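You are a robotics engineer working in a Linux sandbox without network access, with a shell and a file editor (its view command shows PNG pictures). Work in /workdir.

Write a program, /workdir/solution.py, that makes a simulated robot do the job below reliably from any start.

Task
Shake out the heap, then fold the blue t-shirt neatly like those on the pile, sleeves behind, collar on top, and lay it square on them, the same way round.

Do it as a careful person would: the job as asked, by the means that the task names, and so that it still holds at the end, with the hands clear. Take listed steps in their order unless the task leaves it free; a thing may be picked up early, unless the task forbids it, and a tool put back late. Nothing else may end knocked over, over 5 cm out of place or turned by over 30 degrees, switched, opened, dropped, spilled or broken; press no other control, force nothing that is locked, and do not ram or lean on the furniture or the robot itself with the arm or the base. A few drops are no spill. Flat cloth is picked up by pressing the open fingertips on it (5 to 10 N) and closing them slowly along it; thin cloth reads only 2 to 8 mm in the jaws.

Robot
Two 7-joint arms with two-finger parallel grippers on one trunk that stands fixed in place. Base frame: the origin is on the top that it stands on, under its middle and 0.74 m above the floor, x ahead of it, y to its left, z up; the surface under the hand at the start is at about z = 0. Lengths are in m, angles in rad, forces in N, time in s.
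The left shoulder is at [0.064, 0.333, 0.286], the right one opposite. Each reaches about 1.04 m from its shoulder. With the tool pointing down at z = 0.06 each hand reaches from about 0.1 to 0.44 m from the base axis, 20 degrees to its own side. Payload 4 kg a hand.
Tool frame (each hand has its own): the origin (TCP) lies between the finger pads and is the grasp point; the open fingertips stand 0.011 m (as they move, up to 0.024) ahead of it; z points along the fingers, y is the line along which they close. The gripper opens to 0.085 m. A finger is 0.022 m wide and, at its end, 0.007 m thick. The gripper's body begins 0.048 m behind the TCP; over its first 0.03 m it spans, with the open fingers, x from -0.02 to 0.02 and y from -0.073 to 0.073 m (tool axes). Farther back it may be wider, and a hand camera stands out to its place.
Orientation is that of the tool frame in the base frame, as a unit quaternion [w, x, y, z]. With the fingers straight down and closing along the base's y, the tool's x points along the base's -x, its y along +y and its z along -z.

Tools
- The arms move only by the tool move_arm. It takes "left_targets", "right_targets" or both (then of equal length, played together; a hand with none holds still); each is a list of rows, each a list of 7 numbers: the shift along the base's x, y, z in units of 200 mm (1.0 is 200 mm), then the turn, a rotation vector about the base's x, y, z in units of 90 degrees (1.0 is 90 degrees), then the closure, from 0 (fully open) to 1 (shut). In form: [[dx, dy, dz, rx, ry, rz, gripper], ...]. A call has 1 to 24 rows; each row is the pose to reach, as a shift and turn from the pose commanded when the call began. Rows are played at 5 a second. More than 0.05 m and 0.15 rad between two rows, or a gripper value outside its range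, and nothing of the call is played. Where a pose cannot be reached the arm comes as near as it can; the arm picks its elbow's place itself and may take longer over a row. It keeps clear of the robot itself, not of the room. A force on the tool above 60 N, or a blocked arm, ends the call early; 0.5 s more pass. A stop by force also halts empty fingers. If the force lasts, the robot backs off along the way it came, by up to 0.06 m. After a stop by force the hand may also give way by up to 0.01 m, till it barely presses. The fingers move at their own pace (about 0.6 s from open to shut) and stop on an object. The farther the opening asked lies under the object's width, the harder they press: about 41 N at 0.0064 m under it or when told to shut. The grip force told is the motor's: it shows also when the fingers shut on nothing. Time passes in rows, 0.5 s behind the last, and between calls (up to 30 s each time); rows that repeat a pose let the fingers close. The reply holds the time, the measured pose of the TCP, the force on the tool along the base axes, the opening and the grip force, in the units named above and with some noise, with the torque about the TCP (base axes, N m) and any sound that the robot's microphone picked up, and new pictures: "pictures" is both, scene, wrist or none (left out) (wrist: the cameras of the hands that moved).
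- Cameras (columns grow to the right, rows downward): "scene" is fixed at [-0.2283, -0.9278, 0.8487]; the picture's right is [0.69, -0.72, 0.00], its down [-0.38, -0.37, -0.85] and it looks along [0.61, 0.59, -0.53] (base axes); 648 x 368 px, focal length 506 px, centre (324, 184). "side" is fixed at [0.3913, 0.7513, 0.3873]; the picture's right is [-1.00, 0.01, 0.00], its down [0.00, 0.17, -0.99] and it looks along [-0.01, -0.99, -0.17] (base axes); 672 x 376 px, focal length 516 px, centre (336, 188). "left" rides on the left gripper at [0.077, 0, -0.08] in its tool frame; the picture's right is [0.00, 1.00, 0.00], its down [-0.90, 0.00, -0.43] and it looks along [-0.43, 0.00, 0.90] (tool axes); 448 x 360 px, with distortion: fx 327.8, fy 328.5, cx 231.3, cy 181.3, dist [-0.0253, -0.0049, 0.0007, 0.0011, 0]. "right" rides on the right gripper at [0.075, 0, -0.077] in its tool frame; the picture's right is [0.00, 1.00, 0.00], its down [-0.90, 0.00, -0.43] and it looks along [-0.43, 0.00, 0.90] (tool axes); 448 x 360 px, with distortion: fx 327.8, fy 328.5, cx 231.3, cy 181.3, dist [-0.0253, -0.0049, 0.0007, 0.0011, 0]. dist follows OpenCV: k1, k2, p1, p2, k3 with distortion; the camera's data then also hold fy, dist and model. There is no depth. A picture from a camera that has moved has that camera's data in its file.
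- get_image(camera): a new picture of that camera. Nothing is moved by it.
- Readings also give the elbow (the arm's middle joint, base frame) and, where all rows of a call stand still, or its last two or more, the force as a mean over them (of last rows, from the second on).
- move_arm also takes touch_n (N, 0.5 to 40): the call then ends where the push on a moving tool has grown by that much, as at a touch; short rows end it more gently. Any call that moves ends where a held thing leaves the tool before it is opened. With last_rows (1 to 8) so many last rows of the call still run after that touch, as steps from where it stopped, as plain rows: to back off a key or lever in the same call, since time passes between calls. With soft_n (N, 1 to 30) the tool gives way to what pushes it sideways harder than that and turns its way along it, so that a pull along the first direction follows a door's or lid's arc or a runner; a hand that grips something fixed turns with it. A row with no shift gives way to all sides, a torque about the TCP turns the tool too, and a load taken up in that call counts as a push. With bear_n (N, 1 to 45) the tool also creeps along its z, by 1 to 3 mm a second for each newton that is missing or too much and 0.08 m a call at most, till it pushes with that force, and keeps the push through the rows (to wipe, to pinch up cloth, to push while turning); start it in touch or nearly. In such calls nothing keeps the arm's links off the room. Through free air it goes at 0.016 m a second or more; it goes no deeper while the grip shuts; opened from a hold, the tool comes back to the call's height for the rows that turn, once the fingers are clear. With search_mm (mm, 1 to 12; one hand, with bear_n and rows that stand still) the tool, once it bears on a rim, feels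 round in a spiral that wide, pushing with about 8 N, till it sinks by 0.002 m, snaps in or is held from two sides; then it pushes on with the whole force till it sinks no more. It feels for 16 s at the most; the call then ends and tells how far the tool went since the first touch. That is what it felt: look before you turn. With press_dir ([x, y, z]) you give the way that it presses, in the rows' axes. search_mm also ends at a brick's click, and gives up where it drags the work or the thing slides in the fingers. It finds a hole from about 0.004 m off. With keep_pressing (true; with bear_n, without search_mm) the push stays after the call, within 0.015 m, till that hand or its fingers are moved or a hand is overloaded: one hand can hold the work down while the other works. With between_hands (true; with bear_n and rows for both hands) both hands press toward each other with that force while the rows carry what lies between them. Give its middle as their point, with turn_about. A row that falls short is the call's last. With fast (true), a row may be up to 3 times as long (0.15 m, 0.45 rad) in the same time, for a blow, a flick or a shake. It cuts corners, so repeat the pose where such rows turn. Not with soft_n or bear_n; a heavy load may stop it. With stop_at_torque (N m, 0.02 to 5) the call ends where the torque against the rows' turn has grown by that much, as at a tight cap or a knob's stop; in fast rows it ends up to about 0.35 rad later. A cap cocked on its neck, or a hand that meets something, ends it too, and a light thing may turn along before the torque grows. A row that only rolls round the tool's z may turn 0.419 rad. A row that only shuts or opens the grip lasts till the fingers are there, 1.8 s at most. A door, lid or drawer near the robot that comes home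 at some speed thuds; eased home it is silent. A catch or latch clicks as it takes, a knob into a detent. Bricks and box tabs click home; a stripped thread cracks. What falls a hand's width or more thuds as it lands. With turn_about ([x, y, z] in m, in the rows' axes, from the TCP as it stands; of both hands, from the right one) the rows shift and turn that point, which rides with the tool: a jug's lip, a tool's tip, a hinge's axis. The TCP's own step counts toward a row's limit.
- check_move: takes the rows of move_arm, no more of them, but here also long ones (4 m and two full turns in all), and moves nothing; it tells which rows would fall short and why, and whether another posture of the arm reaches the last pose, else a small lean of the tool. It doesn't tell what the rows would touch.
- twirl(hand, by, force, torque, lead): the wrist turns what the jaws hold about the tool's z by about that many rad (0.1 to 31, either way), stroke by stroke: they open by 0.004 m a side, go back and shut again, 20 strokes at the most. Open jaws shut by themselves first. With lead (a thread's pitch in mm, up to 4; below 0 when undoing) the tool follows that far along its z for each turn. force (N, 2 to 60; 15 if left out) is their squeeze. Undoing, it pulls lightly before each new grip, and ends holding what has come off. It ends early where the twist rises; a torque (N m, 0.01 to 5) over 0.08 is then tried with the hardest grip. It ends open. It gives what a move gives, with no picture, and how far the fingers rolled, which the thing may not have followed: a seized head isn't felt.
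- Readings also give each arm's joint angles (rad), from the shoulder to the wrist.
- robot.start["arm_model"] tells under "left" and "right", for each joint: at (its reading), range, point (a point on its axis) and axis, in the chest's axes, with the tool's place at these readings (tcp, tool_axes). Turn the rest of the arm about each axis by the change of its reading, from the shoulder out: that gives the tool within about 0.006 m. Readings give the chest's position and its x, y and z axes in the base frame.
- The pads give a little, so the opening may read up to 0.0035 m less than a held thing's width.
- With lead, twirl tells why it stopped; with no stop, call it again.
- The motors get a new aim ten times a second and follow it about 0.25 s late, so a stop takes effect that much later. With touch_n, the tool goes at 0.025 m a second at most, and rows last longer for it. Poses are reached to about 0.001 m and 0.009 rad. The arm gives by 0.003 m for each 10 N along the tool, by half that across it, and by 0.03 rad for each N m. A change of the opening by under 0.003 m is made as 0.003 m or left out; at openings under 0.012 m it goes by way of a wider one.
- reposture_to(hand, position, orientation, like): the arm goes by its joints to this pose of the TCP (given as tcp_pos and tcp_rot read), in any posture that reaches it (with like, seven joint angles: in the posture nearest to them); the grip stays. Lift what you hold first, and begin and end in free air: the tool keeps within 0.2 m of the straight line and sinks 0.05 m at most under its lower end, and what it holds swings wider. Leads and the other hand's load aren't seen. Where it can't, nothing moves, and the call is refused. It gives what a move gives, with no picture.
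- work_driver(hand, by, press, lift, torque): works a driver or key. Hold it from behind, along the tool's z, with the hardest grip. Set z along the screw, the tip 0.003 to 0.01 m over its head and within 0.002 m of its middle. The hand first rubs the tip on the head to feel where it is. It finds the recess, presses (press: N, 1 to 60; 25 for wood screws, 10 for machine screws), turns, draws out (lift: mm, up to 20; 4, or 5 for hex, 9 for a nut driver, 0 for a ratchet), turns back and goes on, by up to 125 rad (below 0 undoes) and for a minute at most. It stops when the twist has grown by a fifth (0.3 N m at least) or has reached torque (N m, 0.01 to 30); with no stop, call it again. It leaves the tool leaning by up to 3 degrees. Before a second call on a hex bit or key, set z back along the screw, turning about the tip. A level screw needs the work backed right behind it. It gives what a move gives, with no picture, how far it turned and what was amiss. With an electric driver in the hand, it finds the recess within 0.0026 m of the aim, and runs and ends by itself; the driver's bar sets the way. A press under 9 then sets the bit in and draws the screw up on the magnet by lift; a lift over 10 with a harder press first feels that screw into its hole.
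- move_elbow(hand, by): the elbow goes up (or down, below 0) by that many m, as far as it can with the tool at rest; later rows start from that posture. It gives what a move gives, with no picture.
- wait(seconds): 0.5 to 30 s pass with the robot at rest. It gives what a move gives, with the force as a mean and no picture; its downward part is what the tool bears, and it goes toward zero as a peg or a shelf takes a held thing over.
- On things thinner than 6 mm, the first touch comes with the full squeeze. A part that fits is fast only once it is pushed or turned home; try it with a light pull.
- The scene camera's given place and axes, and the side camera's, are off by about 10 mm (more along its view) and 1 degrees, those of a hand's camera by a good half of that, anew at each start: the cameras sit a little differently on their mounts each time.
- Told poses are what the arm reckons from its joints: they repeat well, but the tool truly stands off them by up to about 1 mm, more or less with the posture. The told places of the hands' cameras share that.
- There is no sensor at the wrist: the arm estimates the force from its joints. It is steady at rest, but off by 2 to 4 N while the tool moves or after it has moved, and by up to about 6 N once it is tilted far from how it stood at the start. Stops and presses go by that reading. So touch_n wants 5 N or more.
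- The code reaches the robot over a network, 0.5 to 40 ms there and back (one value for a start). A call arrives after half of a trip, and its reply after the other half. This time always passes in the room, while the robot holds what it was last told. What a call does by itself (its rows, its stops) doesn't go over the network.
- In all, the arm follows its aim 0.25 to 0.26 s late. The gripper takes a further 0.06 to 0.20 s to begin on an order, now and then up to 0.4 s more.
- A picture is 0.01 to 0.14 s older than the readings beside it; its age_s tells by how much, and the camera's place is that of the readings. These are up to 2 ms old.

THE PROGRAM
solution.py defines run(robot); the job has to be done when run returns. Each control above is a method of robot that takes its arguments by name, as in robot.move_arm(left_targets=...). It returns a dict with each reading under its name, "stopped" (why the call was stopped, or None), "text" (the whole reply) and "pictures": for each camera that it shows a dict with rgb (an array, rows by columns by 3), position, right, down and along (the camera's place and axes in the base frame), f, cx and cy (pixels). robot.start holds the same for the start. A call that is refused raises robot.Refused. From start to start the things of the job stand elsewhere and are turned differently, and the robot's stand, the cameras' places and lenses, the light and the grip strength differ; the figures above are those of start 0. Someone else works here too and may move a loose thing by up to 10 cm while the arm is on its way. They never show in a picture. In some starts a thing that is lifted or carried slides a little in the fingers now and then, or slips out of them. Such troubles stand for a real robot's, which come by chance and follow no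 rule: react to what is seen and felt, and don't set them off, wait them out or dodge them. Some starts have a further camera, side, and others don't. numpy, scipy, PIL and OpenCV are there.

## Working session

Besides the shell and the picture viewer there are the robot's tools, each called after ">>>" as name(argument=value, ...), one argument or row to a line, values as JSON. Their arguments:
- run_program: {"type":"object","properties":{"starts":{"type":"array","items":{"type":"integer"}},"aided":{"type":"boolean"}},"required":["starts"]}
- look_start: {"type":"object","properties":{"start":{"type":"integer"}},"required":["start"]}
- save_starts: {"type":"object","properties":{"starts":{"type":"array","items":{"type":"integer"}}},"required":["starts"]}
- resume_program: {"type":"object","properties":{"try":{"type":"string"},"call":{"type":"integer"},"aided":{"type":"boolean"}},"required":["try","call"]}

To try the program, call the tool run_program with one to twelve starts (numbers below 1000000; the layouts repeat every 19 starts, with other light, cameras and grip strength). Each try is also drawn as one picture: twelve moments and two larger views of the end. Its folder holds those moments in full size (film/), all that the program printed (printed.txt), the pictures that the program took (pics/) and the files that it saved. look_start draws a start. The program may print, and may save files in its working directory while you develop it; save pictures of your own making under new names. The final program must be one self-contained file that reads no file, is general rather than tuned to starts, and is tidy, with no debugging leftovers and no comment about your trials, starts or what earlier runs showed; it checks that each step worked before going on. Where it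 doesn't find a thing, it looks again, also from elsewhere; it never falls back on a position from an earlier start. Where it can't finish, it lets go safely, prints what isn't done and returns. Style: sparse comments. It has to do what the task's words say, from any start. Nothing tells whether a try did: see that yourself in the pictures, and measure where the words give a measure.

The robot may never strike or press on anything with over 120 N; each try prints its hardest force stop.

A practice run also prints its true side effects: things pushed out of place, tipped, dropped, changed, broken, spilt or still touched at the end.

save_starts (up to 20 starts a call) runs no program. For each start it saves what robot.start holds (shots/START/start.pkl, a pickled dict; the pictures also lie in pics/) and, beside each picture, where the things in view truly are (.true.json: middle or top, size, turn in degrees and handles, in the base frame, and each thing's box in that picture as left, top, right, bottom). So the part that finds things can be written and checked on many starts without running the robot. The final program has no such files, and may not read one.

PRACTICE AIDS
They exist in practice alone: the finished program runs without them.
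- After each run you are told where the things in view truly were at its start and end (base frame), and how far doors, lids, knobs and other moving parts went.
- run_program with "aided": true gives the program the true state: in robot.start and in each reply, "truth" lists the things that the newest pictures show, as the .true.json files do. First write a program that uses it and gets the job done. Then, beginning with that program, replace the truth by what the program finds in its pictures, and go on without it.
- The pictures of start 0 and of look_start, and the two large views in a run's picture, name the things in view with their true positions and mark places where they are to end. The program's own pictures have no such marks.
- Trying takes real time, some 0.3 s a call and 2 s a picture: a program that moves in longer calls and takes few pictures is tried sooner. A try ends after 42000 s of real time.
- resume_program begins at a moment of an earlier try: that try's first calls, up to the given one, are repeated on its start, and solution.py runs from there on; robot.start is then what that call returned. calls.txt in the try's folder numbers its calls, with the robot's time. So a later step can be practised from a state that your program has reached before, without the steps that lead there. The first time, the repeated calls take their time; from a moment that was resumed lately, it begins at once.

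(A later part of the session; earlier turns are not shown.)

View /workdir/v/a.png

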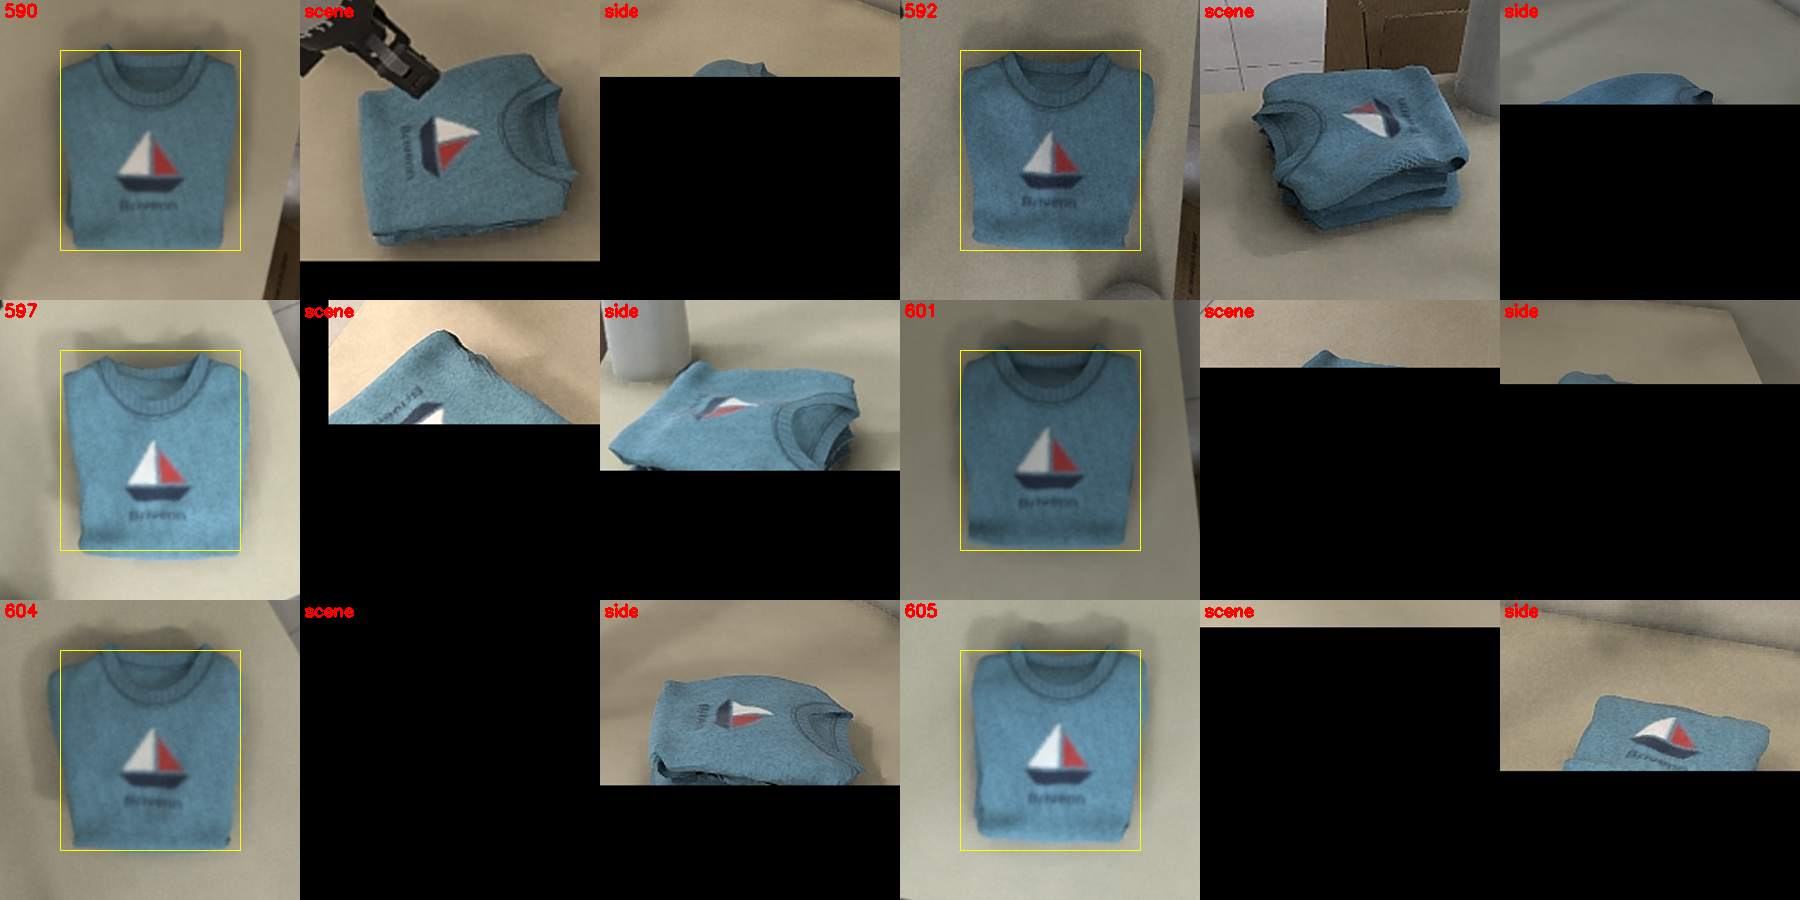

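```bash
cd /workdir && ls && wc -l src/* && cat mk.sh && cat v14.py && ls runs | tail -30
```

```text
cmp.sh
dry.sh
e1.py
e10.py
e11.py
e12.py
e13.py
e14.py
e15.py
e16.py
e17.py
e2.py
e3.py
e4.py
e5.py
e5b.py
e6.py
e7.py
e8.py
e9.py
ed.py
fake.py
geo.py
ik.pkl
kin.py
lib.py
lib0.py
load.txt
mk.sh
mk0.sh
mont.py
mounts.pkl
mounts2.pkl
old_arms.py
pics
res.py
runs
shots
shots.py
show.py
solution.py
src
src_13
src_14
src_15
src_e10
src_e8
start0
t1.py
t10.py
t11.py
t12.py
t13.py
t14.py
t15.py
t16.py
t17.py
t18.py
t19.py
t2.py
t20.py
t21.py
t22.py
t23.py
t24.py
t25.py
t26.py
t27.py
t28.py
t29.py
t3.py
t30.py
t31.py
t32.py
t33.py
t34.py
t35.py
t36.py
t37.py
t38.py
t39.py
t4.py
t40.py
t41.py
t42.py
t43.py
t44.py
t5.py
t6.py
t7.py
t8.py
t9.py
tex.pkl
tex.py
v
v13.py
v14.py
walls.pkl
   66 src/00_head.py
  132 src/10_view.py
  202 src/15_cloth.py
  486 src/20_arms.py
   85 src/30_eye.py
  166 src/40_tracks.py
  468 src/50_job.py
   31 src/dev.py
   52 src/wrap.py
 1688 total
cat src/[0-5]*.py src/dev.py src/wrap.py "$@" > solution.py
_V = {571:0, 579:0, 574:0, 570:1, 577:1, 586:1, 573:2, 588:2, 582:2, 585:3, 587:3, 572:3}.get(SID, 0)
HALF_LAY = [HALF_LAY, [(0.205,0.16),(0.12,0.135),(0.04,0.075),(0,0.022)], [(0.24,0.145),(0.1,0.112),(0.03,0.065),(0,0.022)], [(0.225,0.175),(0.09,0.105),(0.025,0.06),(0,0.022)]][_V]
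014_start570
014_start571
014_start572
014_start573
014_start574
014_start577
014_start579
014_start582
014_start585
014_start586
014_start587
014_start588
015_start589
015_start590
015_start592
015_start593
015_start596
015_start597
015_start598
015_start601
015_start604
015_start605
015_start606
015_start607
016_start596
017_start596
018_start589
019_start589
020_start596
021_start589
```

```bash
cd /workdir && cat src/50_job.py
```

```text
# ---------------------------------------------------------------- the job

class Job:
    def __init__(self, robot):
        self.start, self.body = robot.start, Body(robot)
        self.planner, self.eye = self.body.planner, Eye(self.body)
        self.work = self.planner.posts[:2, :2].mean(0) + [0.26, 0]
        self.pile, self.top, self.shirt, self.shape = None, 0.0, None, None
        self.places, self.place, self.posture, self.clutter = [], None, None, []
        self.let_go, self.rounds = self.work, 16
        self.undone = 'the shirt is not shaken out, folded or stacked'

    # ---- the table

    def find_wall(self):
        views = [self.eye.view(self.start['pictures'][hand], hand) for hand in HANDS]
        fixed = [View(picture) for name, picture in self.start['pictures'].items() if name not in HANDS]
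        bases = self.planner.posts[:2, :2]
        self.planner.wall = find_wall(views, bases) or find_wall(views + fixed, bases)
        if self.planner.wall is None:
            raise GiveUp("the table's far edge is not to be seen")
        self.planner.choose_rests(self.work)
        return views, fixed

    def survey(self, views, fixed=()):
        """Look over the table till it shows both the pile and the loose shirt."""
        grid, (normal, offset) = Grid((-0.45, -0.85), (0.85, 0.65), 0.004), self.planner.wall
        near = disc(self.work, 0.33)
        views = views + self.eye.look(near[(near @ normal < offset) & (near[:, 0] > 0.1)])
        table = (grid.xy @ normal < offset) & (length(grid.xy - self.planner.arms['right'].base) < 0.85)
        hints = sum(Shape([view], grid, 0.03).mask for view in fixed) + np.exp(-length(grid.xy - self.work) / 0.2)
        for _ in range(12):
            shape = Shape(views, grid, 0.03, newest=True)
            shape.mask &= table
            self.pile = self.pile or self.fit_pile(shape, 0.55)
            wanted = ~shrunk(~shape.keep(sum(shape.patches(shape.mask, 0.001)) > 0).mask, 25) * 2 + hints
            if self.pile:
                patches = shape.patches(shape.without(self.footprint(0.03)).mask, 0.006)
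                if patches:
                    self.shirt = grid.xy[patches[0]].mean(0)
                    return self.note_clutter(shape)
            wanted = wanted * (table & ~shape.seen)
            target = grid.xy.reshape(-1, 2)[cv2.GaussianBlur(wanted, (0, 0), 15).argmax()]
            views += self.eye.look(disc(target, 0.14), most=1)
            table &= (length(grid.xy - target) > 0.07) | Shape(views[-1:], grid, 0.02).seen
        raise GiveUp('the loose shirt is not to be seen' if self.pile else 'the pile is not to be seen')

    def note_clutter(self, shape):
        """Dark things that stand near the work are kept clear of."""
        for patch in shape.patches(shrunk(shape.dark & ~shape.mask, 2), 0.003):
            points = shape.grid.xy[patch]
            points = points[self.room(points) > 0.03]
            if len(points) > 0.6 * patch.sum() and length(points.mean(0) - self.pile.origin) > 0.25:
                post = [*points.mean(0), 0.08, 0.09]
                self.planner.posts = np.vstack([self.planner.posts, post])
                self.clutter.append(post)

    def footprint(self, margin):
        return self.pile.at(*((PILE_HALF + margin) * [[1, 1], [1, -1], [-1, -1], [-1, 1]]).T)

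    def room(self, xy):
        """Distance to what is in the way; the table is trusted only between the things that stand on it."""
        normal, offset = self.planner.wall
        posts = np.vstack([self.planner.posts[:4], *self.clutter])
        known, beside = np.vstack([posts[:3, :2], self.pile.origin]), across(normal)
        return np.min([offset - xy @ normal, (length(xy[..., None, :] - posts[:, :2]) - posts[:, 2]).min(-1),
                       length(np.maximum(np.abs(self.pile.local(xy)) - PILE_HALF, 0)) - 0.012,
                       xy @ normal - (known @ normal).min() + 0.04, xy @ beside - (known @ beside).min() + 0.08,
                       (known @ beside).max() + 0.08 - xy @ beside], 0)

    # ---- the pile

    @staticmethod
    def fit_pile(shape, least):
        """The pile's frame, if its outline shows with the print below the middle."""
        fits = [(*shape.fit(PILE_OUTLINE, around=logo), logo) for logo in shape.prints()]
        frame, share, logo = max(fits, key=lambda fit: fit[1], default=(None, 0, None))
        if share < least:
            return None
        quarters = np.round(wrap(bearing(frame.origin - logo) - bearing(frame.axis)) / (np.pi / 2))
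        return shape.fit(PILE_OUTLINE, frame.moved(0, 0, quarters * np.pi / 2))[0] if quarters else frame

    def measure_pile(self):
        for attempt in range(3):
            centre, first = self.pile.origin, not self.top
            count = 3 if first else 1 + (attempt > 0)
            views = self.eye.look(disc(centre, 0.12), (0.24, 0.32 + 0.05 * attempt), count, count, apart=0.14 * first)
            height = self.eye.learn(views, centre, 0.036, 0.03) if first else self.top - 0.005
            shape = height and Shape(views, Grid.around(centre, 0.25, 0.002), height - 0.006)
            self.pile = shape and self.fit_pile(shape, 0.85)
            if self.pile:
                if first:
                    away = views[0].position[2] - height
                    self.top = self.eye.adjust(away * shape.oversize(PILE_OUTLINE, self.pile)) + 0.005
                return
            self.survey(views)
        raise GiveUp('the pile cannot be measured')

    def choose_places(self):
        """How the hands can lay the shirt on the pile, and where they can fold it, best first."""
        def lay_cost(posture):
            tracks = stack_tracks(self.pile, self.pile, self.top, *posture)
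            lay = self.planner.plan([poses[LAY] for poses in tracks], HANDS[::-1], tries=2)
            return lay.cost + lay.strain + ((posture[0] - 10 * DEG) / 0.4) ** 2 + (posture[1] / 0.25) ** 2

        postures = itertools.product(np.array([10, -15, -40]) * DEG, np.array([10, 20, 30]) * DEG)
        cost, posture = min((lay_cost(posture), posture) for posture in postures)
        self.posture = posture if cost < 30 else None
        self.places, centres = [], self.centres(0.03, 0.14)[:70]
        for turn in np.arange(24) * 15 * DEG:
            best = min([60] + [cost + 8 for cost, _ in self.places]), None
            for centre in centres:
                place = Frame(centre, unit(turn)).moved(0, -BODY_LENGTH / 2)
                best = min(best, (self.place_cost(place, best[0]), place), key=lambda option: option[0])
            if best[1]:
                self.places.append(best)
        if not self.places:
            raise GiveUp('there is no place to fold the shirt from which the hands reach the pile')
        self.places.sort(key=lambda option: option[0])

    def stacking(self, frame):
        """The tracks that take the strip to the pile, and their hands: both, if both reach it."""
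        if self.posture:
            return stack_tracks(frame, self.pile, self.top, *self.posture), HANDS[::-1]
        hand = self.nearest_hand()
        return [lone_track(frame, self.pile, self.top, self.planner.arms[hand].base)], (hand,)

    def nearest_hand(self):
        return min(HANDS, key=lambda hand: length(self.planner.arms[hand].base - self.pile.origin))

    def centres(self, step, clear):
        centres = Grid.around(self.work, 0.36, step).xy.reshape(-1, 2)
        centres = centres[self.room(centres) > clear]
        return centres[length(centres - self.work).argsort()]

    def place_cost(self, place, limit):
        sleeves = np.maximum(np.abs(OPEN_AREA[:, 0]) - BODY_HALF, 0) / 2
        room = (self.room(place.at(*OPEN_AREA.T)) + sleeves).min()
        cost = (max(0.03 - room, 0) / 0.012) ** 2 if room > 0 else np.inf
        steps = [(lambda: self.stacking(place), [1, 4, 5, 6, 9, 12]),
                 (lambda: (hem_tracks(place, place), None), [7, 10, 13, 14]),
                 (lambda: (side_tracks(place, -1), None), [1, 5, 9]), (lambda: (side_tracks(place, 1), None), [1, 5, 9])]
        for step, frames in steps:
            if cost < limit:
                tracks, hands = step()
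                cost += self.planner.sketch([poses[frames] for poses in tracks], hands)[0][0]
        return cost

    def rough(self, tracks):
        mix = blend([1, 5, 7, 9.5, 10, 10.5, 12], len(tracks[0]))
        return self.planner.sketch([mix @ poses for poses in tracks])[0][0]

    # ---- the shirt

    def see_shirt(self, centre, radius, z=0.005, least=1):
        """Look at the loose shirt till all of it has been seen."""
        heights = (0.28, 0.34) if radius < 0.15 else (0.36, 0.44)
        views = self.eye.look(disc(centre, radius), heights, 2, least)
        if least > 1 and radius > 0.15:
            self.eye.learn(views, centre, 0.009, 0.006)
        for _ in range(4):
            grid = Grid.around(centre, 0.4, 0.002)
            shape = Shape(views, grid, z)
            seen = shape.seen | grid.fill(self.footprint(0.03))
            patches = shape.patches(shape.without(self.footprint(0.012)).mask, 0.006)
            if patches:
                self.shape, self.shirt = shape.keep(patches[0]), grid.xy[patches[0]].mean(0)
                unseen = grid.xy[~shrunk(~shape.mask, 2) & ~seen]
                if len(unseen) < 10:
                    return shape
                views += self.eye.look(np.vstack([unseen[::5], self.shirt]), most=1)
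            else:
                self.survey([])
                centre, views = self.shirt, self.eye.look(disc(self.shirt, 0.2), most=2)
        raise Mishap('the shirt is not to be seen whole')

    def has_moved(self):
        """Whether the hands' cameras show bare table where the shirt was last seen."""
        inner = shrunk(self.shape.mask, 7)
        shapes = [Shape([self.eye.snap(hand)], self.shape.grid, 0.005) for hand in HANDS]
        bare = np.any([shrunk(shape.seen & ~shape.mask, 5) for shape in shapes], 0)
        return (inner & bare).sum() * self.shape.grid.cell ** 2 > 0.0008

    def best_plan(self, options, hands=None):
        """Plan the first of some pairs of tracks that the arms can follow; tell its number too."""
        plans = []
        for tracks in options:
            plans.append(self.planner.plan(tracks, hands))
            if plans[-1].strain < TOLERABLE:
                break
        k = int(np.argmin([plan.strain for plan in plans]))
        if plans[k].strain > 5 * TOLERABLE:
            raise Blocked('the hands cannot follow the way that the cloth must go')
        return plans[k], k

    def take(self, plan):
        self.body.travel(plan.part(0))
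        if self.has_moved():
            raise Again('the shirt has been moved')
        try:
            self.body.pinch(plan)
            trouble = None if all(map(self.body.holds, plan.hands)) else 'a pinch caught no cloth'
        except Blocked as reason:
            trouble = reason
        if trouble:
            self.body.release({hand: (raised(self.body.pose[hand], 0, PINCH), pose) for hand, pose in plan.part(0).items()})
            raise Again(trouble)

    def carry(self, plan, frames, **options):
        self.body.move(plan.part(frames), **options)
        if not all(map(self.body.holds, plan.hands)):
            raise Mishap('the cloth slipped from a hand')

    def lay(self, plan, frames=LAY):
        self.body.move(plan.part(frames))
        self.body.release(plan.part([-2, -1]))
        self.let_go = plan.paths[:, -1, :2].mean(0)

    def shake(self, plan):
        self.carry(plan, [DIP, TOP, DIP, TOP, TOP], fast=True)

    def hang(self, pinches, span, drop):
        """Take the cloth at two places, stretch it between the hands, shake it out and lay it down."""
        options, centres, area = [], self.centres(0.04, 0.13), hung_area(span, drop)
        for turn in np.arange(18) * 20 * DEG:
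            places = [Frame(centre, unit(turn)).moved(0, -drop / 2) for centre in centres]
            rooms = np.array([self.room(place.at(*area.T)).min() for place in places])
            options += [(self.rough(hang_tracks(pinches, places[k], span, drop)) + (max(0.035 - rooms[k], 0) / 0.012) ** 2, places[k])
                        for k in np.argsort(0.1 * length(centres - self.work) - rooms)[:5]]
        options = [(cost + min(later + self.rough(hem_tracks(place, final)) for later, final in self.places[:5]), place)
                   for cost, place in sorted(options, key=lambda option: option[0])[:12]]
        places = [place for _, place in sorted(options, key=lambda option: option[0])[:6]]
        places += [place.moved(0, -0.012) for place in places]
        plan, k = self.best_plan(hang_tracks(pinches, place, span, drop) for place in places)
        self.take(plan)
        self.shirt = places[k].at(0, drop / 2)
        self.carry(plan, slice(RISE.start, TOP))
        stretching = span > length(pinches[0, :2] - pinches[1, :2]) + 0.03
        if self.body.play(plan.part(TOP), **({'touch_n': 8} if stretching else {})):
            taut = length(self.body.pose['left'][:2] - self.body.pose['right'][:2])
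            longer = max(drop, 0.34) if taut < 0.33 else drop
            plan = self.planner.amend(plan, hang_tracks(pinches, places[k].moved(0, drop - longer), taut - 0.015, longer))
            self.carry(plan, TOP)
        self.shake(plan)
        self.lay(plan)

    def hang_by_hem(self, hem):
        """Take the hem's corners, shake the shirt and lay it where it is to be folded."""
        places = sorted(self.places[:8], key=lambda option: option[0] + self.rough(hem_tracks(hem, option[1])))
        plan, k = self.best_plan(hem_tracks(hem, place) for _, place in places[:3])
        self.take(plan)
        self.place = places[k][1]
        self.shirt = self.place.at(0, BODY_LENGTH / 2)
        self.planner.choose_rests(self.shirt)
        self.carry(plan, RISE)
        self.shake(plan)
        self.lay(plan)

    def hang_loose(self, shape, by_sleeves):
        """Hang the cloth by its sleeves or its two ends, or if it lies flat by the side that was lowest last time."""
        points, logos = shape.points, shape.prints()
        ends = sleeve_ends(points, logos[0]) if logos and by_sleeves else None
        flat = ends is None and len(points) * shape.grid.cell ** 2 > 0.042
        edge = edge_ends(points, self.let_go) if flat else None
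        if edge is None:
            pinches = end_pinches(shape, farthest_ends(points) if ends is None else ends)
            self.hang(pinches, max(length(pinches[0, :2] - pinches[1, :2]), SLEEVE_SPAN), SLEEVE_LINE)
        else:
            pinches = end_pinches(shape, edge)
            chord = pinches[0, :2] - pinches[1, :2]
            depth = np.abs((points - pinches[0, :2]) @ across(direction(chord))).max()
            self.hang(pinches, length(chord) + 0.004, min(depth + 0.1, 0.34))

    def spread(self):
        """Shake the shirt out till it lies open with its print up; tell its frame."""
        radius, by_hem, loose = 0.12, 0, 0
        while self.rounds:
            self.rounds -= 1
            try:
                shape = self.see_shirt(self.shirt, radius, least=2)
                radius = 0.21
                (frame, whole), (hem, straight) = shape.fit(OPEN_OUTLINE), shape.fit(HEM_OUTLINE)
                if whole > 0.75 and shape.print_centre(frame.at(0, 0.265), 0.05) is None:
                    sleeves = shape.points[np.abs(frame.local(shape.points)[:, 1] - SLEEVE_LINE) < 0.03]
                    self.hang(end_pinches(shape, farthest_ends(sleeves), flip=True), SLEEVE_SPAN, SLEEVE_LINE)
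                    by_hem = 0
                elif whole > 0.75 and by_hem and (shape.ends(frame, -0.1, 0.1)[0] < 0.03 or by_hem > 1):
                    return frame
                elif straight > 0.78 and (whole > 0.75 or by_hem < 2):
                    self.hang_by_hem(hem)
                    by_hem += 1
                else:
                    self.hang_loose(shape, by_sleeves=loose % 3 < 2)
                    by_hem, loose = 0, loose + 1
            except Again as reason:
                print(f'Looking again: {reason}.')
            except (Mishap, Blocked) as reason:
                self.recover(reason)
        raise GiveUp('the shirt does not come to lie open')

    def follow(self, frame, outline, least):
        """Find the shirt's frame again after a fold."""
        shape = self.see_shirt(frame.at(0, BODY_LENGTH / 2), 0.2, z=0.008)
        frame, share = shape.fit(outline, frame)
        if share < least:
            frame, share = shape.fit(outline)
        if share < least:
            raise Mishap('the shirt has lost its shape')
        return frame

    def fold_side(self, frame, side):
        """Fold one side behind, sleeve and all; tell the shirt's frame after that."""
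        line = FOLDS[side]['line']
        for _ in range(4):
            hem = self.shape.ends(frame, side * line - 0.02, side * line + 0.02)[0]
            try:
                plan, _ = self.best_plan([side_tracks(frame, side, hem, wider=0 if self.posture else 0.004)])
                self.take(plan)
                self.carry(plan, slice(3, 6))
                self.lay(plan, slice(6, -2))
            except Again as reason:
                print(f'Looking again: {reason}.')
            frame = self.follow(frame, LEFT_OUTLINE, 0.7) if side < 0 else self.find_strip(frame)
            edge = self.shape.sides(frame, np.linspace(0.06, 0.33, 19))[side < 0]
            if edge.max() < line + 0.035:
                return frame
        raise Mishap('a side does not stay folded behind')

    def find_strip(self, frame):
        """The frame of the shirt with both sides folded: on its print, along its edges."""
        shape = self.see_shirt(frame.at(0, BODY_LENGTH / 2), 0.2, z=0.01)
        logo = shape.print_centre(self.shirt, 0.2)
        if logo is None:
            raise Mishap('the print is no longer on top')
        frame = Frame(logo, frame.axis).moved(0, -0.267)
        rows = np.linspace(0.06, 0.32, 14)
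        for _ in range(2):
            left, right = shape.sides(frame, rows)
            slope = np.polyfit(rows, np.clip(left, 0, 0.1) - np.clip(right, 0, 0.1), 1)[0] / 2
            frame = frame.moved(0, 0.267, slope).moved(0, -0.267)
        return frame.moved(0, shape.ends(frame, -0.02, 0.02)[1] - COLLAR[0][1])

    def stack(self, frame):
        """Halve the strip and lay it on the pile."""
        self.measure_pile()
        for _ in range(3):
            left, right = self.shape.sides(frame, np.linspace(0.15, 0.32, 10))
            middle = frame.moved(np.median(left - right) / 2, 0)
            try:
                tracks, hands = self.stacking(middle)
                plan, _ = self.best_plan([tracks], hands)
                plan = self.planner.tuck(plan) if self.posture else plan
                self.take(plan)
                break
            except Again as reason:
                print(f'Looking again: {reason}.')
                frame = self.find_strip(frame)
        else:
            raise Blocked('the strip cannot be taken up')
        self.carry(plan, slice(3, 5))
        self.carry(plan, slice(5, RISE.stop))
        self.lay(plan)

    def faults(self):
        """What is amiss with the shirt on the pile."""
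        views = self.eye.look(disc(self.pile.origin, 0.13), (0.3, 0.38), 2, 2)
        shape = Shape(views, Grid.around(self.pile.origin, 0.3, 0.002), self.top + 0.02)
        patches = shape.patches(shape.mask, 0.01)
        if not patches:
            raise GiveUp('the pile is not to be seen')
        self.shape = shape.keep(patches[0])
        local = self.pile.local(shape.points)
        low, high = np.percentile(local, [0.1, 99.9], axis=0)
        found = {'it is larger than those below': (high - low - PILE_SIZE).max() > 0.021,
                 'it reaches over their edges': (np.maximum(high, -low) - PILE_SIZE / 2).max() > 0.021,
                 'it is not square': len(local) * shape.grid.cell ** 2 < 0.845 * np.prod(high - low),
                 'its print is out of place': shape.print_centre(self.pile.at(0, -0.012), 0.02) is None}
        return [fault for fault, present in found.items() if present]

    def take_back(self):
        """Lift the shirt off the pile by its collar and lay it on the table."""
        pinch = make_poses(self.pile.at(0, 0.05), self.top + 0.004, bearing(across(self.pile.axis)), opening=PINCH)
        held = raised(pinch, np.array([0.15, 0.37]), 0)
        plan, _ = self.best_plan([[track(pinch, held, held[-1])[:-2]]], (self.nearest_hand(),))
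        for _ in range(3):
            try:
                self.take(plan)
                break
            except Again:
                plan.paths[:, 1:3, 2] -= 0.002
        else:
            raise GiveUp('the shirt cannot be taken off the pile again')
        self.undone = 'the shirt is not folded or stacked'
        self.body.play(plan.part([3, 4]))
        self.put_down()

    def recover(self, reason):
        """Free the hands for a new start; where the arms were blocked, another place is preferred from now on."""
        print(f'Starting anew: {reason}.')
        if isinstance(reason, Blocked):
            self.places = sorted(((cost + 15 * (place is self.place), place) for cost, place in self.places),
                                 key=lambda option: option[0])
        self.place = None
        self.put_down()

    def put_down(self):
        """Lay what a hand still holds on the open table, and bring both hands up."""
        body = self.body
        for hand in HANDS:
            if hand in body.pinching and not body.holds(hand):
                body.play({hand: raised(body.pose[hand], 0.002, PINCH)})
        holders = tuple(hand for hand in HANDS if body.holds(hand))
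        if holders and min(body.pose[hand][2] for hand in holders) > 0.15:
            try:
                self.lay_loose(holders)
            except Blocked:
                body.play({hand: raised(body.pose[hand], 0.15 - body.pose[hand][2]) for hand in holders}, touch_n=10)
        ends = {hand: (raised(pose, 0.002, PINCH), raised(pose, max(0.13 - pose[2], 0.04), PINCH))
                for hand, pose in body.pose.items() if hand in body.pinching or pose[2] < 0.13}
        if ends:
            body.release(ends)

    def lay_loose(self, holders):
        """Draw hanging cloth out along the table, so that it lies long and loose."""
        body = self.body
        grips = np.array([body.pose[hand] for hand in holders])
        grips[:, :3] -= grips[:, :3].mean(0)
        ways = [at_height(place.at(0, np.array(way)), np.array([0.42, 0.3, 0.02]))
                for way in ([0.34, 0.25, 0.03], [0.04, 0.13, 0.35], [0.27, 0.22, 0.1]) for _, place in self.places[:2]]
        plan, k = self.best_plan((grips[:, None] + np.pad(way, ((0, 0), (0, 4))) for way in ways), holders)
        body.play({hand: raised(body.pose[hand], max(0.4 - body.pose[hand][2], 0)) for hand in holders})
        body.travel(plan.part(0))
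        self.shirt = ways[k][::2, :2].mean(0)
        body.move(plan.part([1, 2]))

    def do(self):
        self.survey(*self.find_wall())
        self.measure_pile()
        self.choose_places()
        for left in range(3, -1, -1):
            try:
                frame = self.spread()
                self.undone = 'the shirt is not folded or stacked'
                frame = self.fold_side(self.fold_side(frame, -1), 1)
                self.undone = 'the shirt is not stacked'
                self.stack(frame)
                self.undone = 'the shirt on the pile has not been checked'
                faults = self.faults()
                self.undone = faults and 'the shirt lies on the pile, but ' + ' and '.join(faults)
                if not faults or left < 2 or self.rounds < 5:
                    return
                print(f'Folding it anew: {self.undone}.')
                self.take_back()
            except (Mishap, Blocked) as reason:
                self.recover(reason)
        raise GiveUp('the folds do not hold')


def run(robot):
    job = Job(robot)
    try:
        job.do()
    except (GiveUp, Mishap, Blocked, robot.Refused) as reason:
        print(f'Stopped: {reason}.')
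        if job.planner.wall:
            with contextlib.suppress(Blocked, robot.Refused):
                job.put_down()
    print(f'Not done: {job.undone}.' if job.undone else 'The shirt lies folded on the pile.')
```

```bash
cd /workdir && cat src/00_head.py src/10_view.py src/15_cloth.py
```

```text
"""Shake out a heaped t-shirt, fold it and lay it on the pile."""
import contextlib
import itertools
from dataclasses import dataclass

import cv2
import numpy as np
from scipy import ndimage, optimize
from scipy.spatial.transform import Rotation

HANDS = ('left', 'right')
DEG = np.pi / 180


class GiveUp(Exception):
    """The job cannot be finished."""


class Blocked(Exception):
    """A move cannot be planned, or was stopped on its way."""


class Mishap(Exception):
    """The shirt is no longer as the work needs it."""


    """A step was not begun, and can be tried after a new look."""


def other(hand):
    return HANDS[1 - HANDS.index(hand)]


def unit(angle):
    return np.stack([np.cos(angle), np.sin(angle)], -1)


def across(v):
    return np.stack([-v[..., 1], v[..., 0]], -1)


def bearing(v):
    return np.arctan2(v[..., 1], v[..., 0])


def wrap(angle):
    return (angle + np.pi) % (2 * np.pi) - np.pi


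def length(v):
    return np.linalg.norm(v, axis=-1)


def direction(v):
    return v / np.maximum(length(v), 1e-9)[..., None]


def dot(a, b):
    return (a * b).sum(-1)


def at_height(xy, z):
    xy = np.asarray(xy, float)
    return np.concatenate([xy, np.broadcast_to(z, xy.shape[:-1])[..., None]], -1)


# ---------------------------------------------------------------- pictures

class Grid:
    """A raster over the table: columns along x, rows along y."""

    def __init__(self, low, high, cell):
        self.low, self.cell = np.asarray(low, float), cell
        self.shape = tuple(np.ceil((np.asarray(high) - low) / cell).astype(int)[::-1])
        rows, columns = np.indices(self.shape)
        self.xy = self.low + cell * np.stack([columns, rows], -1)

    @classmethod
    def around(cls, centre, radius, cell):
        return cls(np.asarray(centre) - radius, np.asarray(centre) + radius, cell)

    def pixel(self, xy):
        return (np.asarray(xy) - self.low) / self.cell

    def place(self, pixel):
        return self.low + self.cell * np.asarray(pixel, float)

    def read(self, image, xy, outside=0.0):
        pixel = self.pixel(xy)
        flat = pixel.reshape(-1, 2).T[::-1]
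        values = ndimage.map_coordinates(image, flat, output=float, order=1, cval=outside)
        return values.reshape(pixel.shape[:-1])

    def fill(self, *polygons):
        image = np.zeros(self.shape, np.uint8)
        for polygon in polygons:
            cv2.fillPoly(image, [np.round(self.pixel(polygon) * 8).astype(np.int32)], 1, shift=3)
        return image > 0

    def distance(self, mask):
        """Signed distance to the mask in metres, negative inside it."""
        outer, inner = (cv2.distanceTransform(m.astype(np.uint8), cv2.DIST_L2, 5) for m in (~mask, mask))
        return np.clip((outer - inner + np.where(mask, 0.5, -0.5)) * self.cell, -1, 1)


class View:
    """A picture with its camera."""

    def __init__(self, picture):
        self.rgb = np.asarray(picture['rgb'])
        self.told = (np.array(picture['position'], float),
                     np.array([picture[k] for k in ('right', 'down', 'along')], float))
        self.position, self.axes = self.told
        self.focal = np.array([picture['f'], picture.get('fy', picture['f'])])
        self.centre = np.array([picture['cx'], picture['cy']])
        self.dist = np.array(picture.get('dist', np.zeros(5)), float)
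        self.clear = np.ones(self.rgb.shape[:2], np.uint8)

    def correct(self, mount):
        """Apply a shift and turn of the camera on its mount."""
        position, axes = self.told
        self.position = position + mount[:3] @ axes
        self.axes = Rotation.from_rotvec(mount[3:6]).as_matrix() @ axes
        return self

    def project(self, points):
        local = (points - self.position) @ self.axes.T
        depth = np.maximum(local[..., 2], 1e-3)
        x, y = np.clip(local[..., 0] / depth, -1.5, 1.5), np.clip(local[..., 1] / depth, -1.5, 1.5)
        k1, k2, p1, p2, k3 = self.dist
        r2 = x * x + y * y
        scale = 1 + r2 * (k1 + r2 * (k2 + r2 * k3))
        bent = np.stack([x * scale + 2 * p1 * x * y + p2 * (r2 + 2 * x * x),
                         y * scale + p1 * (r2 + 2 * y * y) + 2 * p2 * x * y], -1)
        return np.where(local[..., 2:] > 0.01, bent * self.focal + self.centre, -1e3)

    def rays(self, pixels):
        flat = ((np.asarray(pixels, float) - self.centre) / self.focal).reshape(-1, 1, 2)
        ideal = cv2.undistortPoints(flat, np.eye(3), self.dist).reshape(np.shape(pixels))
        return direction(at_height(ideal, 1.0) @ self.axes)

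    def hide_fingers(self):
        """Mask the dark fingers that reach in from the lower edge."""
        rgb = cv2.GaussianBlur(self.rgb, (0, 0), 1).astype(float)
        level = np.percentile(rgb.max(-1), 75)
        dark = (rgb.max(-1) < 0.5 * level) & (rgb[..., 2] - rgb[..., 0] < 0.25 * rgb[..., 2] + 3)
        height, width = dark.shape
        dark[:int(0.55 * height)] = False
        for half in (slice(0, width // 2), slice(width // 2, width)):
            labels, _ = ndimage.label(cv2.morphologyEx(dark[:, half].astype(np.uint8), cv2.MORPH_OPEN,
                                                       np.ones((5, 5))))
            finger = np.isin(labels, labels[-1][labels[-1] > 0])
            if finger.any():
                hull = cv2.convexHull(np.argwhere(finger)[:, ::-1] + [half.start, 0])
                cv2.fillPoly(self.clear, [hull], 0)
        self.clear = cv2.erode(self.clear, np.ones((13, 13)))
        return self

    def hide_spheres(self, centres, radii):
        rays, offsets = self.rays(np.indices(self.clear.shape[::-1]).T), centres - self.position
        cosines = np.sqrt(np.maximum(1 - (radii / length(offsets)) ** 2, 0))
        self.clear[(rays @ direction(offsets).T > cosines).any(-1)] = 0
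        return self

    def from_above(self, grid, z=0.0):
        """The picture laid on the plane at height z, and where it is valid."""
        pixels = self.project(at_height(grid.xy, z)).astype(np.float32)
        image = cv2.remap(self.rgb, pixels, None, cv2.INTER_CUBIC, borderMode=cv2.BORDER_REPLICATE)
        return image.astype(np.float32), cv2.remap(self.clear, pixels, None, cv2.INTER_NEAREST) > 0


def blueness(rgb):
    return (0.5 * (rgb[..., 1] + rgb[..., 2]) - rgb[..., 0]) / (rgb.max(-1) + 12.0)


def find_wall(views, bases):
    """The wall as (normal, offset): the longest dark line in the table's plane."""
    grid = Grid((-0.5, -1.0), (1.1, 1.0), 0.003)
    angles = np.arange(0, 360, 0.5) * DEG
    votes = np.zeros((len(angles), 400))
    for view in views:
        image, valid = view.from_above(grid)
        shade = np.log(image.mean(-1) + 5)
        depth = cv2.morphologyEx(cv2.GaussianBlur(shade, (0, 0), 0.7), cv2.MORPH_BLACKHAT, np.ones((7, 7)))
        usable = cv2.erode((valid & (blueness(image) < 0.15)).astype(np.uint8), np.ones((7, 7))) > 0
        line = usable & (depth > 0.06)
        weights, points = np.minimum(depth[line], 0.3), grid.xy[line]
        for k, normal in enumerate(unit(angles)):
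            bins = np.clip(np.round(points @ normal / grid.cell).astype(int), 0, 399)
            votes[k] += np.bincount(bins, weights, 400)
    votes[:, [0, -1]] = 0
    votes = ndimage.gaussian_filter1d(votes, 2, axis=1)
    offsets = np.arange(400) * grid.cell
    votes[offsets < (unit(angles) @ bases.T).max(1, keepdims=True) + 0.06] = 0
    k, j = np.unravel_index(votes.argmax(), votes.shape)
    return (unit(angles[k]), offsets[j]) if votes[k, j] > 5 else None

# ---------------------------------------------------------------- cloth in pictures

@dataclass
class Frame:
    """Coordinates on the table: v runs along the axis, toward the collar, and u to its left."""
    origin: np.ndarray
    axis: np.ndarray

    def at(self, u, v):
        return self.origin + np.multiply.outer(u, across(self.axis)) + np.multiply.outer(v, self.axis)

    def local(self, xy):
        return (xy - self.origin) @ np.array([across(self.axis), self.axis]).T

    def moved(self, u, v, turn=0.0):
        return Frame(self.at(u, v), unit(bearing(self.axis) + turn))


def detail(image):
    shade = np.log(image.mean(-1) + 8)
    return cv2.GaussianBlur(shade, (0, 0), 0.7) - cv2.GaussianBlur(shade, (0, 0), 7)


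def shrunk(mask, cells):
    kernel = cv2.getStructuringElement(cv2.MORPH_ELLIPSE, (2 * cells + 1,) * 2)
    return cv2.erode(mask.astype(np.uint8), kernel) > 0


def cloth_in(image, valid):
    blue = blueness(cv2.GaussianBlur(image, (0, 0), 0.6))
    split = 0.12
    for _ in range(3):
        cloth, rest = blue[valid & (blue > split)], blue[valid & (blue <= split)]
        if min(len(cloth), len(rest)) > 200:
            split = np.clip(0.55 * np.median(cloth) + 0.45 * np.median(rest), 0.05, 0.25)
    return valid & (blue > split)


def peak(scores):
    """The best score of a map and its place, to a part of a cell."""
    _, best, _, (x, y) = cv2.minMaxLoc(scores)
    if not (0 < x < scores.shape[1] - 1 and 0 < y < scores.shape[0] - 1):
        return -1.0, np.array([x, y], float)
    lines = scores[y, x - 1:x + 2], scores[y - 1:y + 2, x]
    return best, np.array([x, y]) + [0.5 * (a - c) / min(a - 2 * b + c, -1e-6) for a, b, c in lines]


class Spots:
    """Spots on the cloth that were found again in several pictures."""

    def __init__(self, views, centre, z, doubt, reach):
        self.views, self.z, self.trust = list(views), z, 0.0012 / doubt
        grid, half = Grid.around(centre, 0.2, 0.0012), 13
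        reach = int(reach / grid.cell)
        layers = [view.from_above(grid, z) for view in views]
        images = [detail(image) for image, _ in layers]
        inner = [shrunk(ndimage.binary_fill_holes(cloth_in(*layer)) & layer[1], half) for layer in layers]
        border = np.pad(np.ones(np.subtract(grid.shape, 2 * (half + reach + 1)), bool), half + reach + 1)
        first = np.argmax([mask.sum() for mask in inner])
        corners = cv2.goodFeaturesToTrack(images[first], 50, 0.01, 9, mask=(inner[first] & border).astype(np.uint8), blockSize=9)
        corners = np.zeros((0, 2), int) if corners is None else corners[:, 0].astype(int)
        places, found = np.zeros((len(corners), len(views), 2)), np.zeros((len(corners), len(views)))
        for (k, (x, y)), (j, image) in itertools.product(enumerate(corners), enumerate(images)):
            patch, window = (picture[y - r:y + r + 1, x - r:x + r + 1] for picture, r in ((images[first], half), (image, half + reach)))
            scores = cv2.matchTemplate(window, patch, cv2.TM_CCOEFF_NORMED)
            score, shift = peak(scores)
            places[k, j] = shift - reach + (x, y)
            rival = cv2.circle(scores, tuple(shift.round().astype(int)), 4, -1.0, -1).max()
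            found[k, j] = score > max(0.6, rival + 0.08) and inner[j][int(places[k, j, 1]), int(places[k, j, 0])]
        points = at_height(grid.place(places), z)[found.sum(1) > 1]
        self.found = found[found.sum(1) > 1]
        self.rays = np.stack([direction(points[:, j] - view.position) @ view.axes.T for j, view in enumerate(views)], 1)

    def meet(self, mount):
        """Where the rays to each spot meet, and by how much they miss it and it misses the likely height."""
        origins = np.array([view.correct(mount).position for view in self.views])
        rays = np.einsum('svi,vij->svj', self.rays, np.array([view.axes for view in self.views]))
        normal = self.found[..., None, None] * (np.eye(3) - rays[..., None] * rays[..., None, :])
        level = np.diag([0, 0, self.trust ** 2])
        points = np.linalg.solve(normal.sum(1) + level, (normal @ origins[..., None]).sum(1) + level[:, 2:] * self.z)
        misses = normal @ (points[:, None] - origins[..., None])
        return points[..., 0], np.append(misses, self.trust * (points[:, 2] - self.z))


def calibrate(bundles, mount):
    """The camera's shift and turn on its mount that make its pictures agree; its place along its view stays."""
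    def misses(trial):
        meetings = [spots.meet(np.insert(trial, 2, mount[2])) for spots in bundles]
        parts = [np.arcsinh(miss / 0.0012) / np.sqrt(len(points) + 10) for points, miss in meetings]
        return np.concatenate(parts + [trial / ([0.007] * 2 + [0.015] * 3)])

    return np.insert(optimize.least_squares(misses, np.delete(mount, 2), x_scale=0.005, max_nfev=30).x, 2, mount[2])


def trace(*lines, mirror=True):
    """Points (u, v) along the given lines and their mirror images."""
    points = np.concatenate([np.linspace(a, b, int(length(np.subtract(b, a)) / 0.008) + 1, endpoint=False)
                             for line in lines for a, b in zip(line, line[1:])])
    return np.vstack([points, points * [-1, 1]]) if mirror else points


class Shape:
    """The cloth that some pictures show, laid on the plane at height z."""

    def __init__(self, views, grid, z, newest=False):
        """Cloth is where no picture shows bare table; with `newest`, where the last one to see a place does not."""
        self.grid = grid
        self.seen, self.marks, bare, bright = np.zeros((4, *grid.shape), bool)
        for view in views:
            image, valid = view.from_above(grid, z)
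            blue = cloth_in(image, valid)
            table = valid & ~ndimage.binary_fill_holes(blue)
            self.seen |= valid
            self.marks |= valid & ~table & ~blue & (image[..., 0] > np.median(image[blue, 0] if blue.any() else 0))
            bare = bare & ~(newest & valid) | table
            if table.any():
                bright |= valid & (image.mean(-1) > 0.4 * np.median(image[table]))
        self.mask, self.dark = ndimage.binary_fill_holes(self.seen & ~bare), self.seen & ~bright

    def without(self, polygon):
        """Treat an area as unseen."""
        self.seen = self.seen & ~self.grid.fill(polygon)
        self.mask = self.mask & self.seen
        return self

    def patches(self, mask, least):
        labels, count = ndimage.label(~shrunk(~shrunk(mask, 2), 2))
        sizes = np.bincount(labels.ravel())[1:] * self.grid.cell ** 2
        return [ndimage.binary_fill_holes(labels == k + 1) for k in np.argsort(-sizes) if sizes[k] > least]

    def keep(self, patch):
        self.mask = self.mask & patch
        return self

    @property
    def points(self):
        return self.grid.xy[self.mask]

    def prints(self):
        """The middles of the bright parts of all prints that show."""
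        marks = self.marks & shrunk(self.mask, 3)
        labels, count = ndimage.label(~shrunk(~marks, round(0.012 / self.grid.cell)))
        groups = [self.grid.xy[marks & (labels == k + 1)] for k in range(count)]
        return [np.median(spots, axis=0) for spots in groups if len(spots) * self.grid.cell ** 2 > 0.0003]

    def print_centre(self, near, radius):
        return next((centre for centre in self.prints() if length(centre - near) < radius), None)

    def fit(self, outline, near=None, around=None):
        """The frame in which an outline lies best on the cloth's edge, and the share of it that does."""
        distance, known = self.grid.distance(self.mask), shrunk(self.seen, 3).astype(np.float32)
        middle = outline.mean(0)
        u, v = (outline - middle).T

        def gaps(pose):
            axis = unit(pose[..., 2:])
            xy = pose[..., None, :2] + u[:, None] * across(axis) + v[:, None] * axis
            return np.abs(self.grid.read(distance, xy)), self.grid.read(known, xy)

        def cost(pose, scale=0.003):
            gap, weight = gaps(pose)
            return (weight * np.log1p((gap / scale) ** 2) + (1 - weight) * 1.5).mean(-1)

        if near is None:
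            step, depth = round(0.012 / self.grid.cell), np.hypot(u, v).min()
            centres = self.grid.xy[::step, ::step][np.abs(distance[::step, ::step] + depth - 0.005) < 0.022]
            centres = centres if around is None else centres[length(centres - around) < 0.05]
            seeds = np.array([[*centre, turn] for centre in centres for turn in np.arange(60) * 6 * DEG])
            if not len(seeds):
                return None, 0.0
            costs = cost(seeds, 0.008).reshape(-1, 4, 15).swapaxes(0, 1).reshape(4, -1)
            seeds = seeds.reshape(-1, 4, 15, 3).swapaxes(0, 1).reshape(4, -1, 3)[np.arange(4), costs.argmin(1)]
        else:
            shifts = itertools.product(*[np.arange(-5, 6) * 0.01] * 2, np.arange(-3, 4) * 4 * DEG)
            seeds = np.array([*near.at(*middle), bearing(near.axis)]) + list(shifts)
            seeds = seeds[[cost(seeds, 0.008).argmin()]]
        simplex = np.vstack([np.zeros(3), np.diag([0.005, 0.005, 0.04])])
        pose = min((optimize.minimize(cost, seed, method='Nelder-Mead', options=dict(initial_simplex=seed + simplex))
                    for seed in seeds), key=lambda result: result.fun).x
        gap, weight = gaps(pose)
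        return Frame(pose[:2], unit(pose[2])).moved(*-middle), np.mean(weight * (gap < 0.007)) / max(weight.mean(), 0.8)

    def oversize(self, outline, frame):
        """By what part the cloth looks larger than an outline that lies on its edge."""
        distance = self.grid.distance(self.mask)

        def gaps(change):
            return self.grid.read(distance, frame.moved(*change[:3]).at(*(outline * (1 + change[3])).T))

        return optimize.least_squares(gaps, np.zeros(4), loss='soft_l1', f_scale=0.002, x_scale=[1, 1, 10, 10]).x[3]

    def sides(self, frame, rows):
        """How far the cloth reaches to the left and to the right at each v."""
        u, v = frame.local(self.points).T
        bands = np.abs(v - np.asarray(rows)[:, None]) < 0.006
        return np.where(bands, u, -1).max(1), np.where(bands, -u, -1).max(1)

    def ends(self, frame, low, high):
        """The least and the greatest v of the cloth between two u."""
        u, v = frame.local(self.points).T
        inside = v[(u > low) & (u < high)]
        return np.percentile(inside, [0.3, 99.7]) if len(inside) else np.zeros(2)
```

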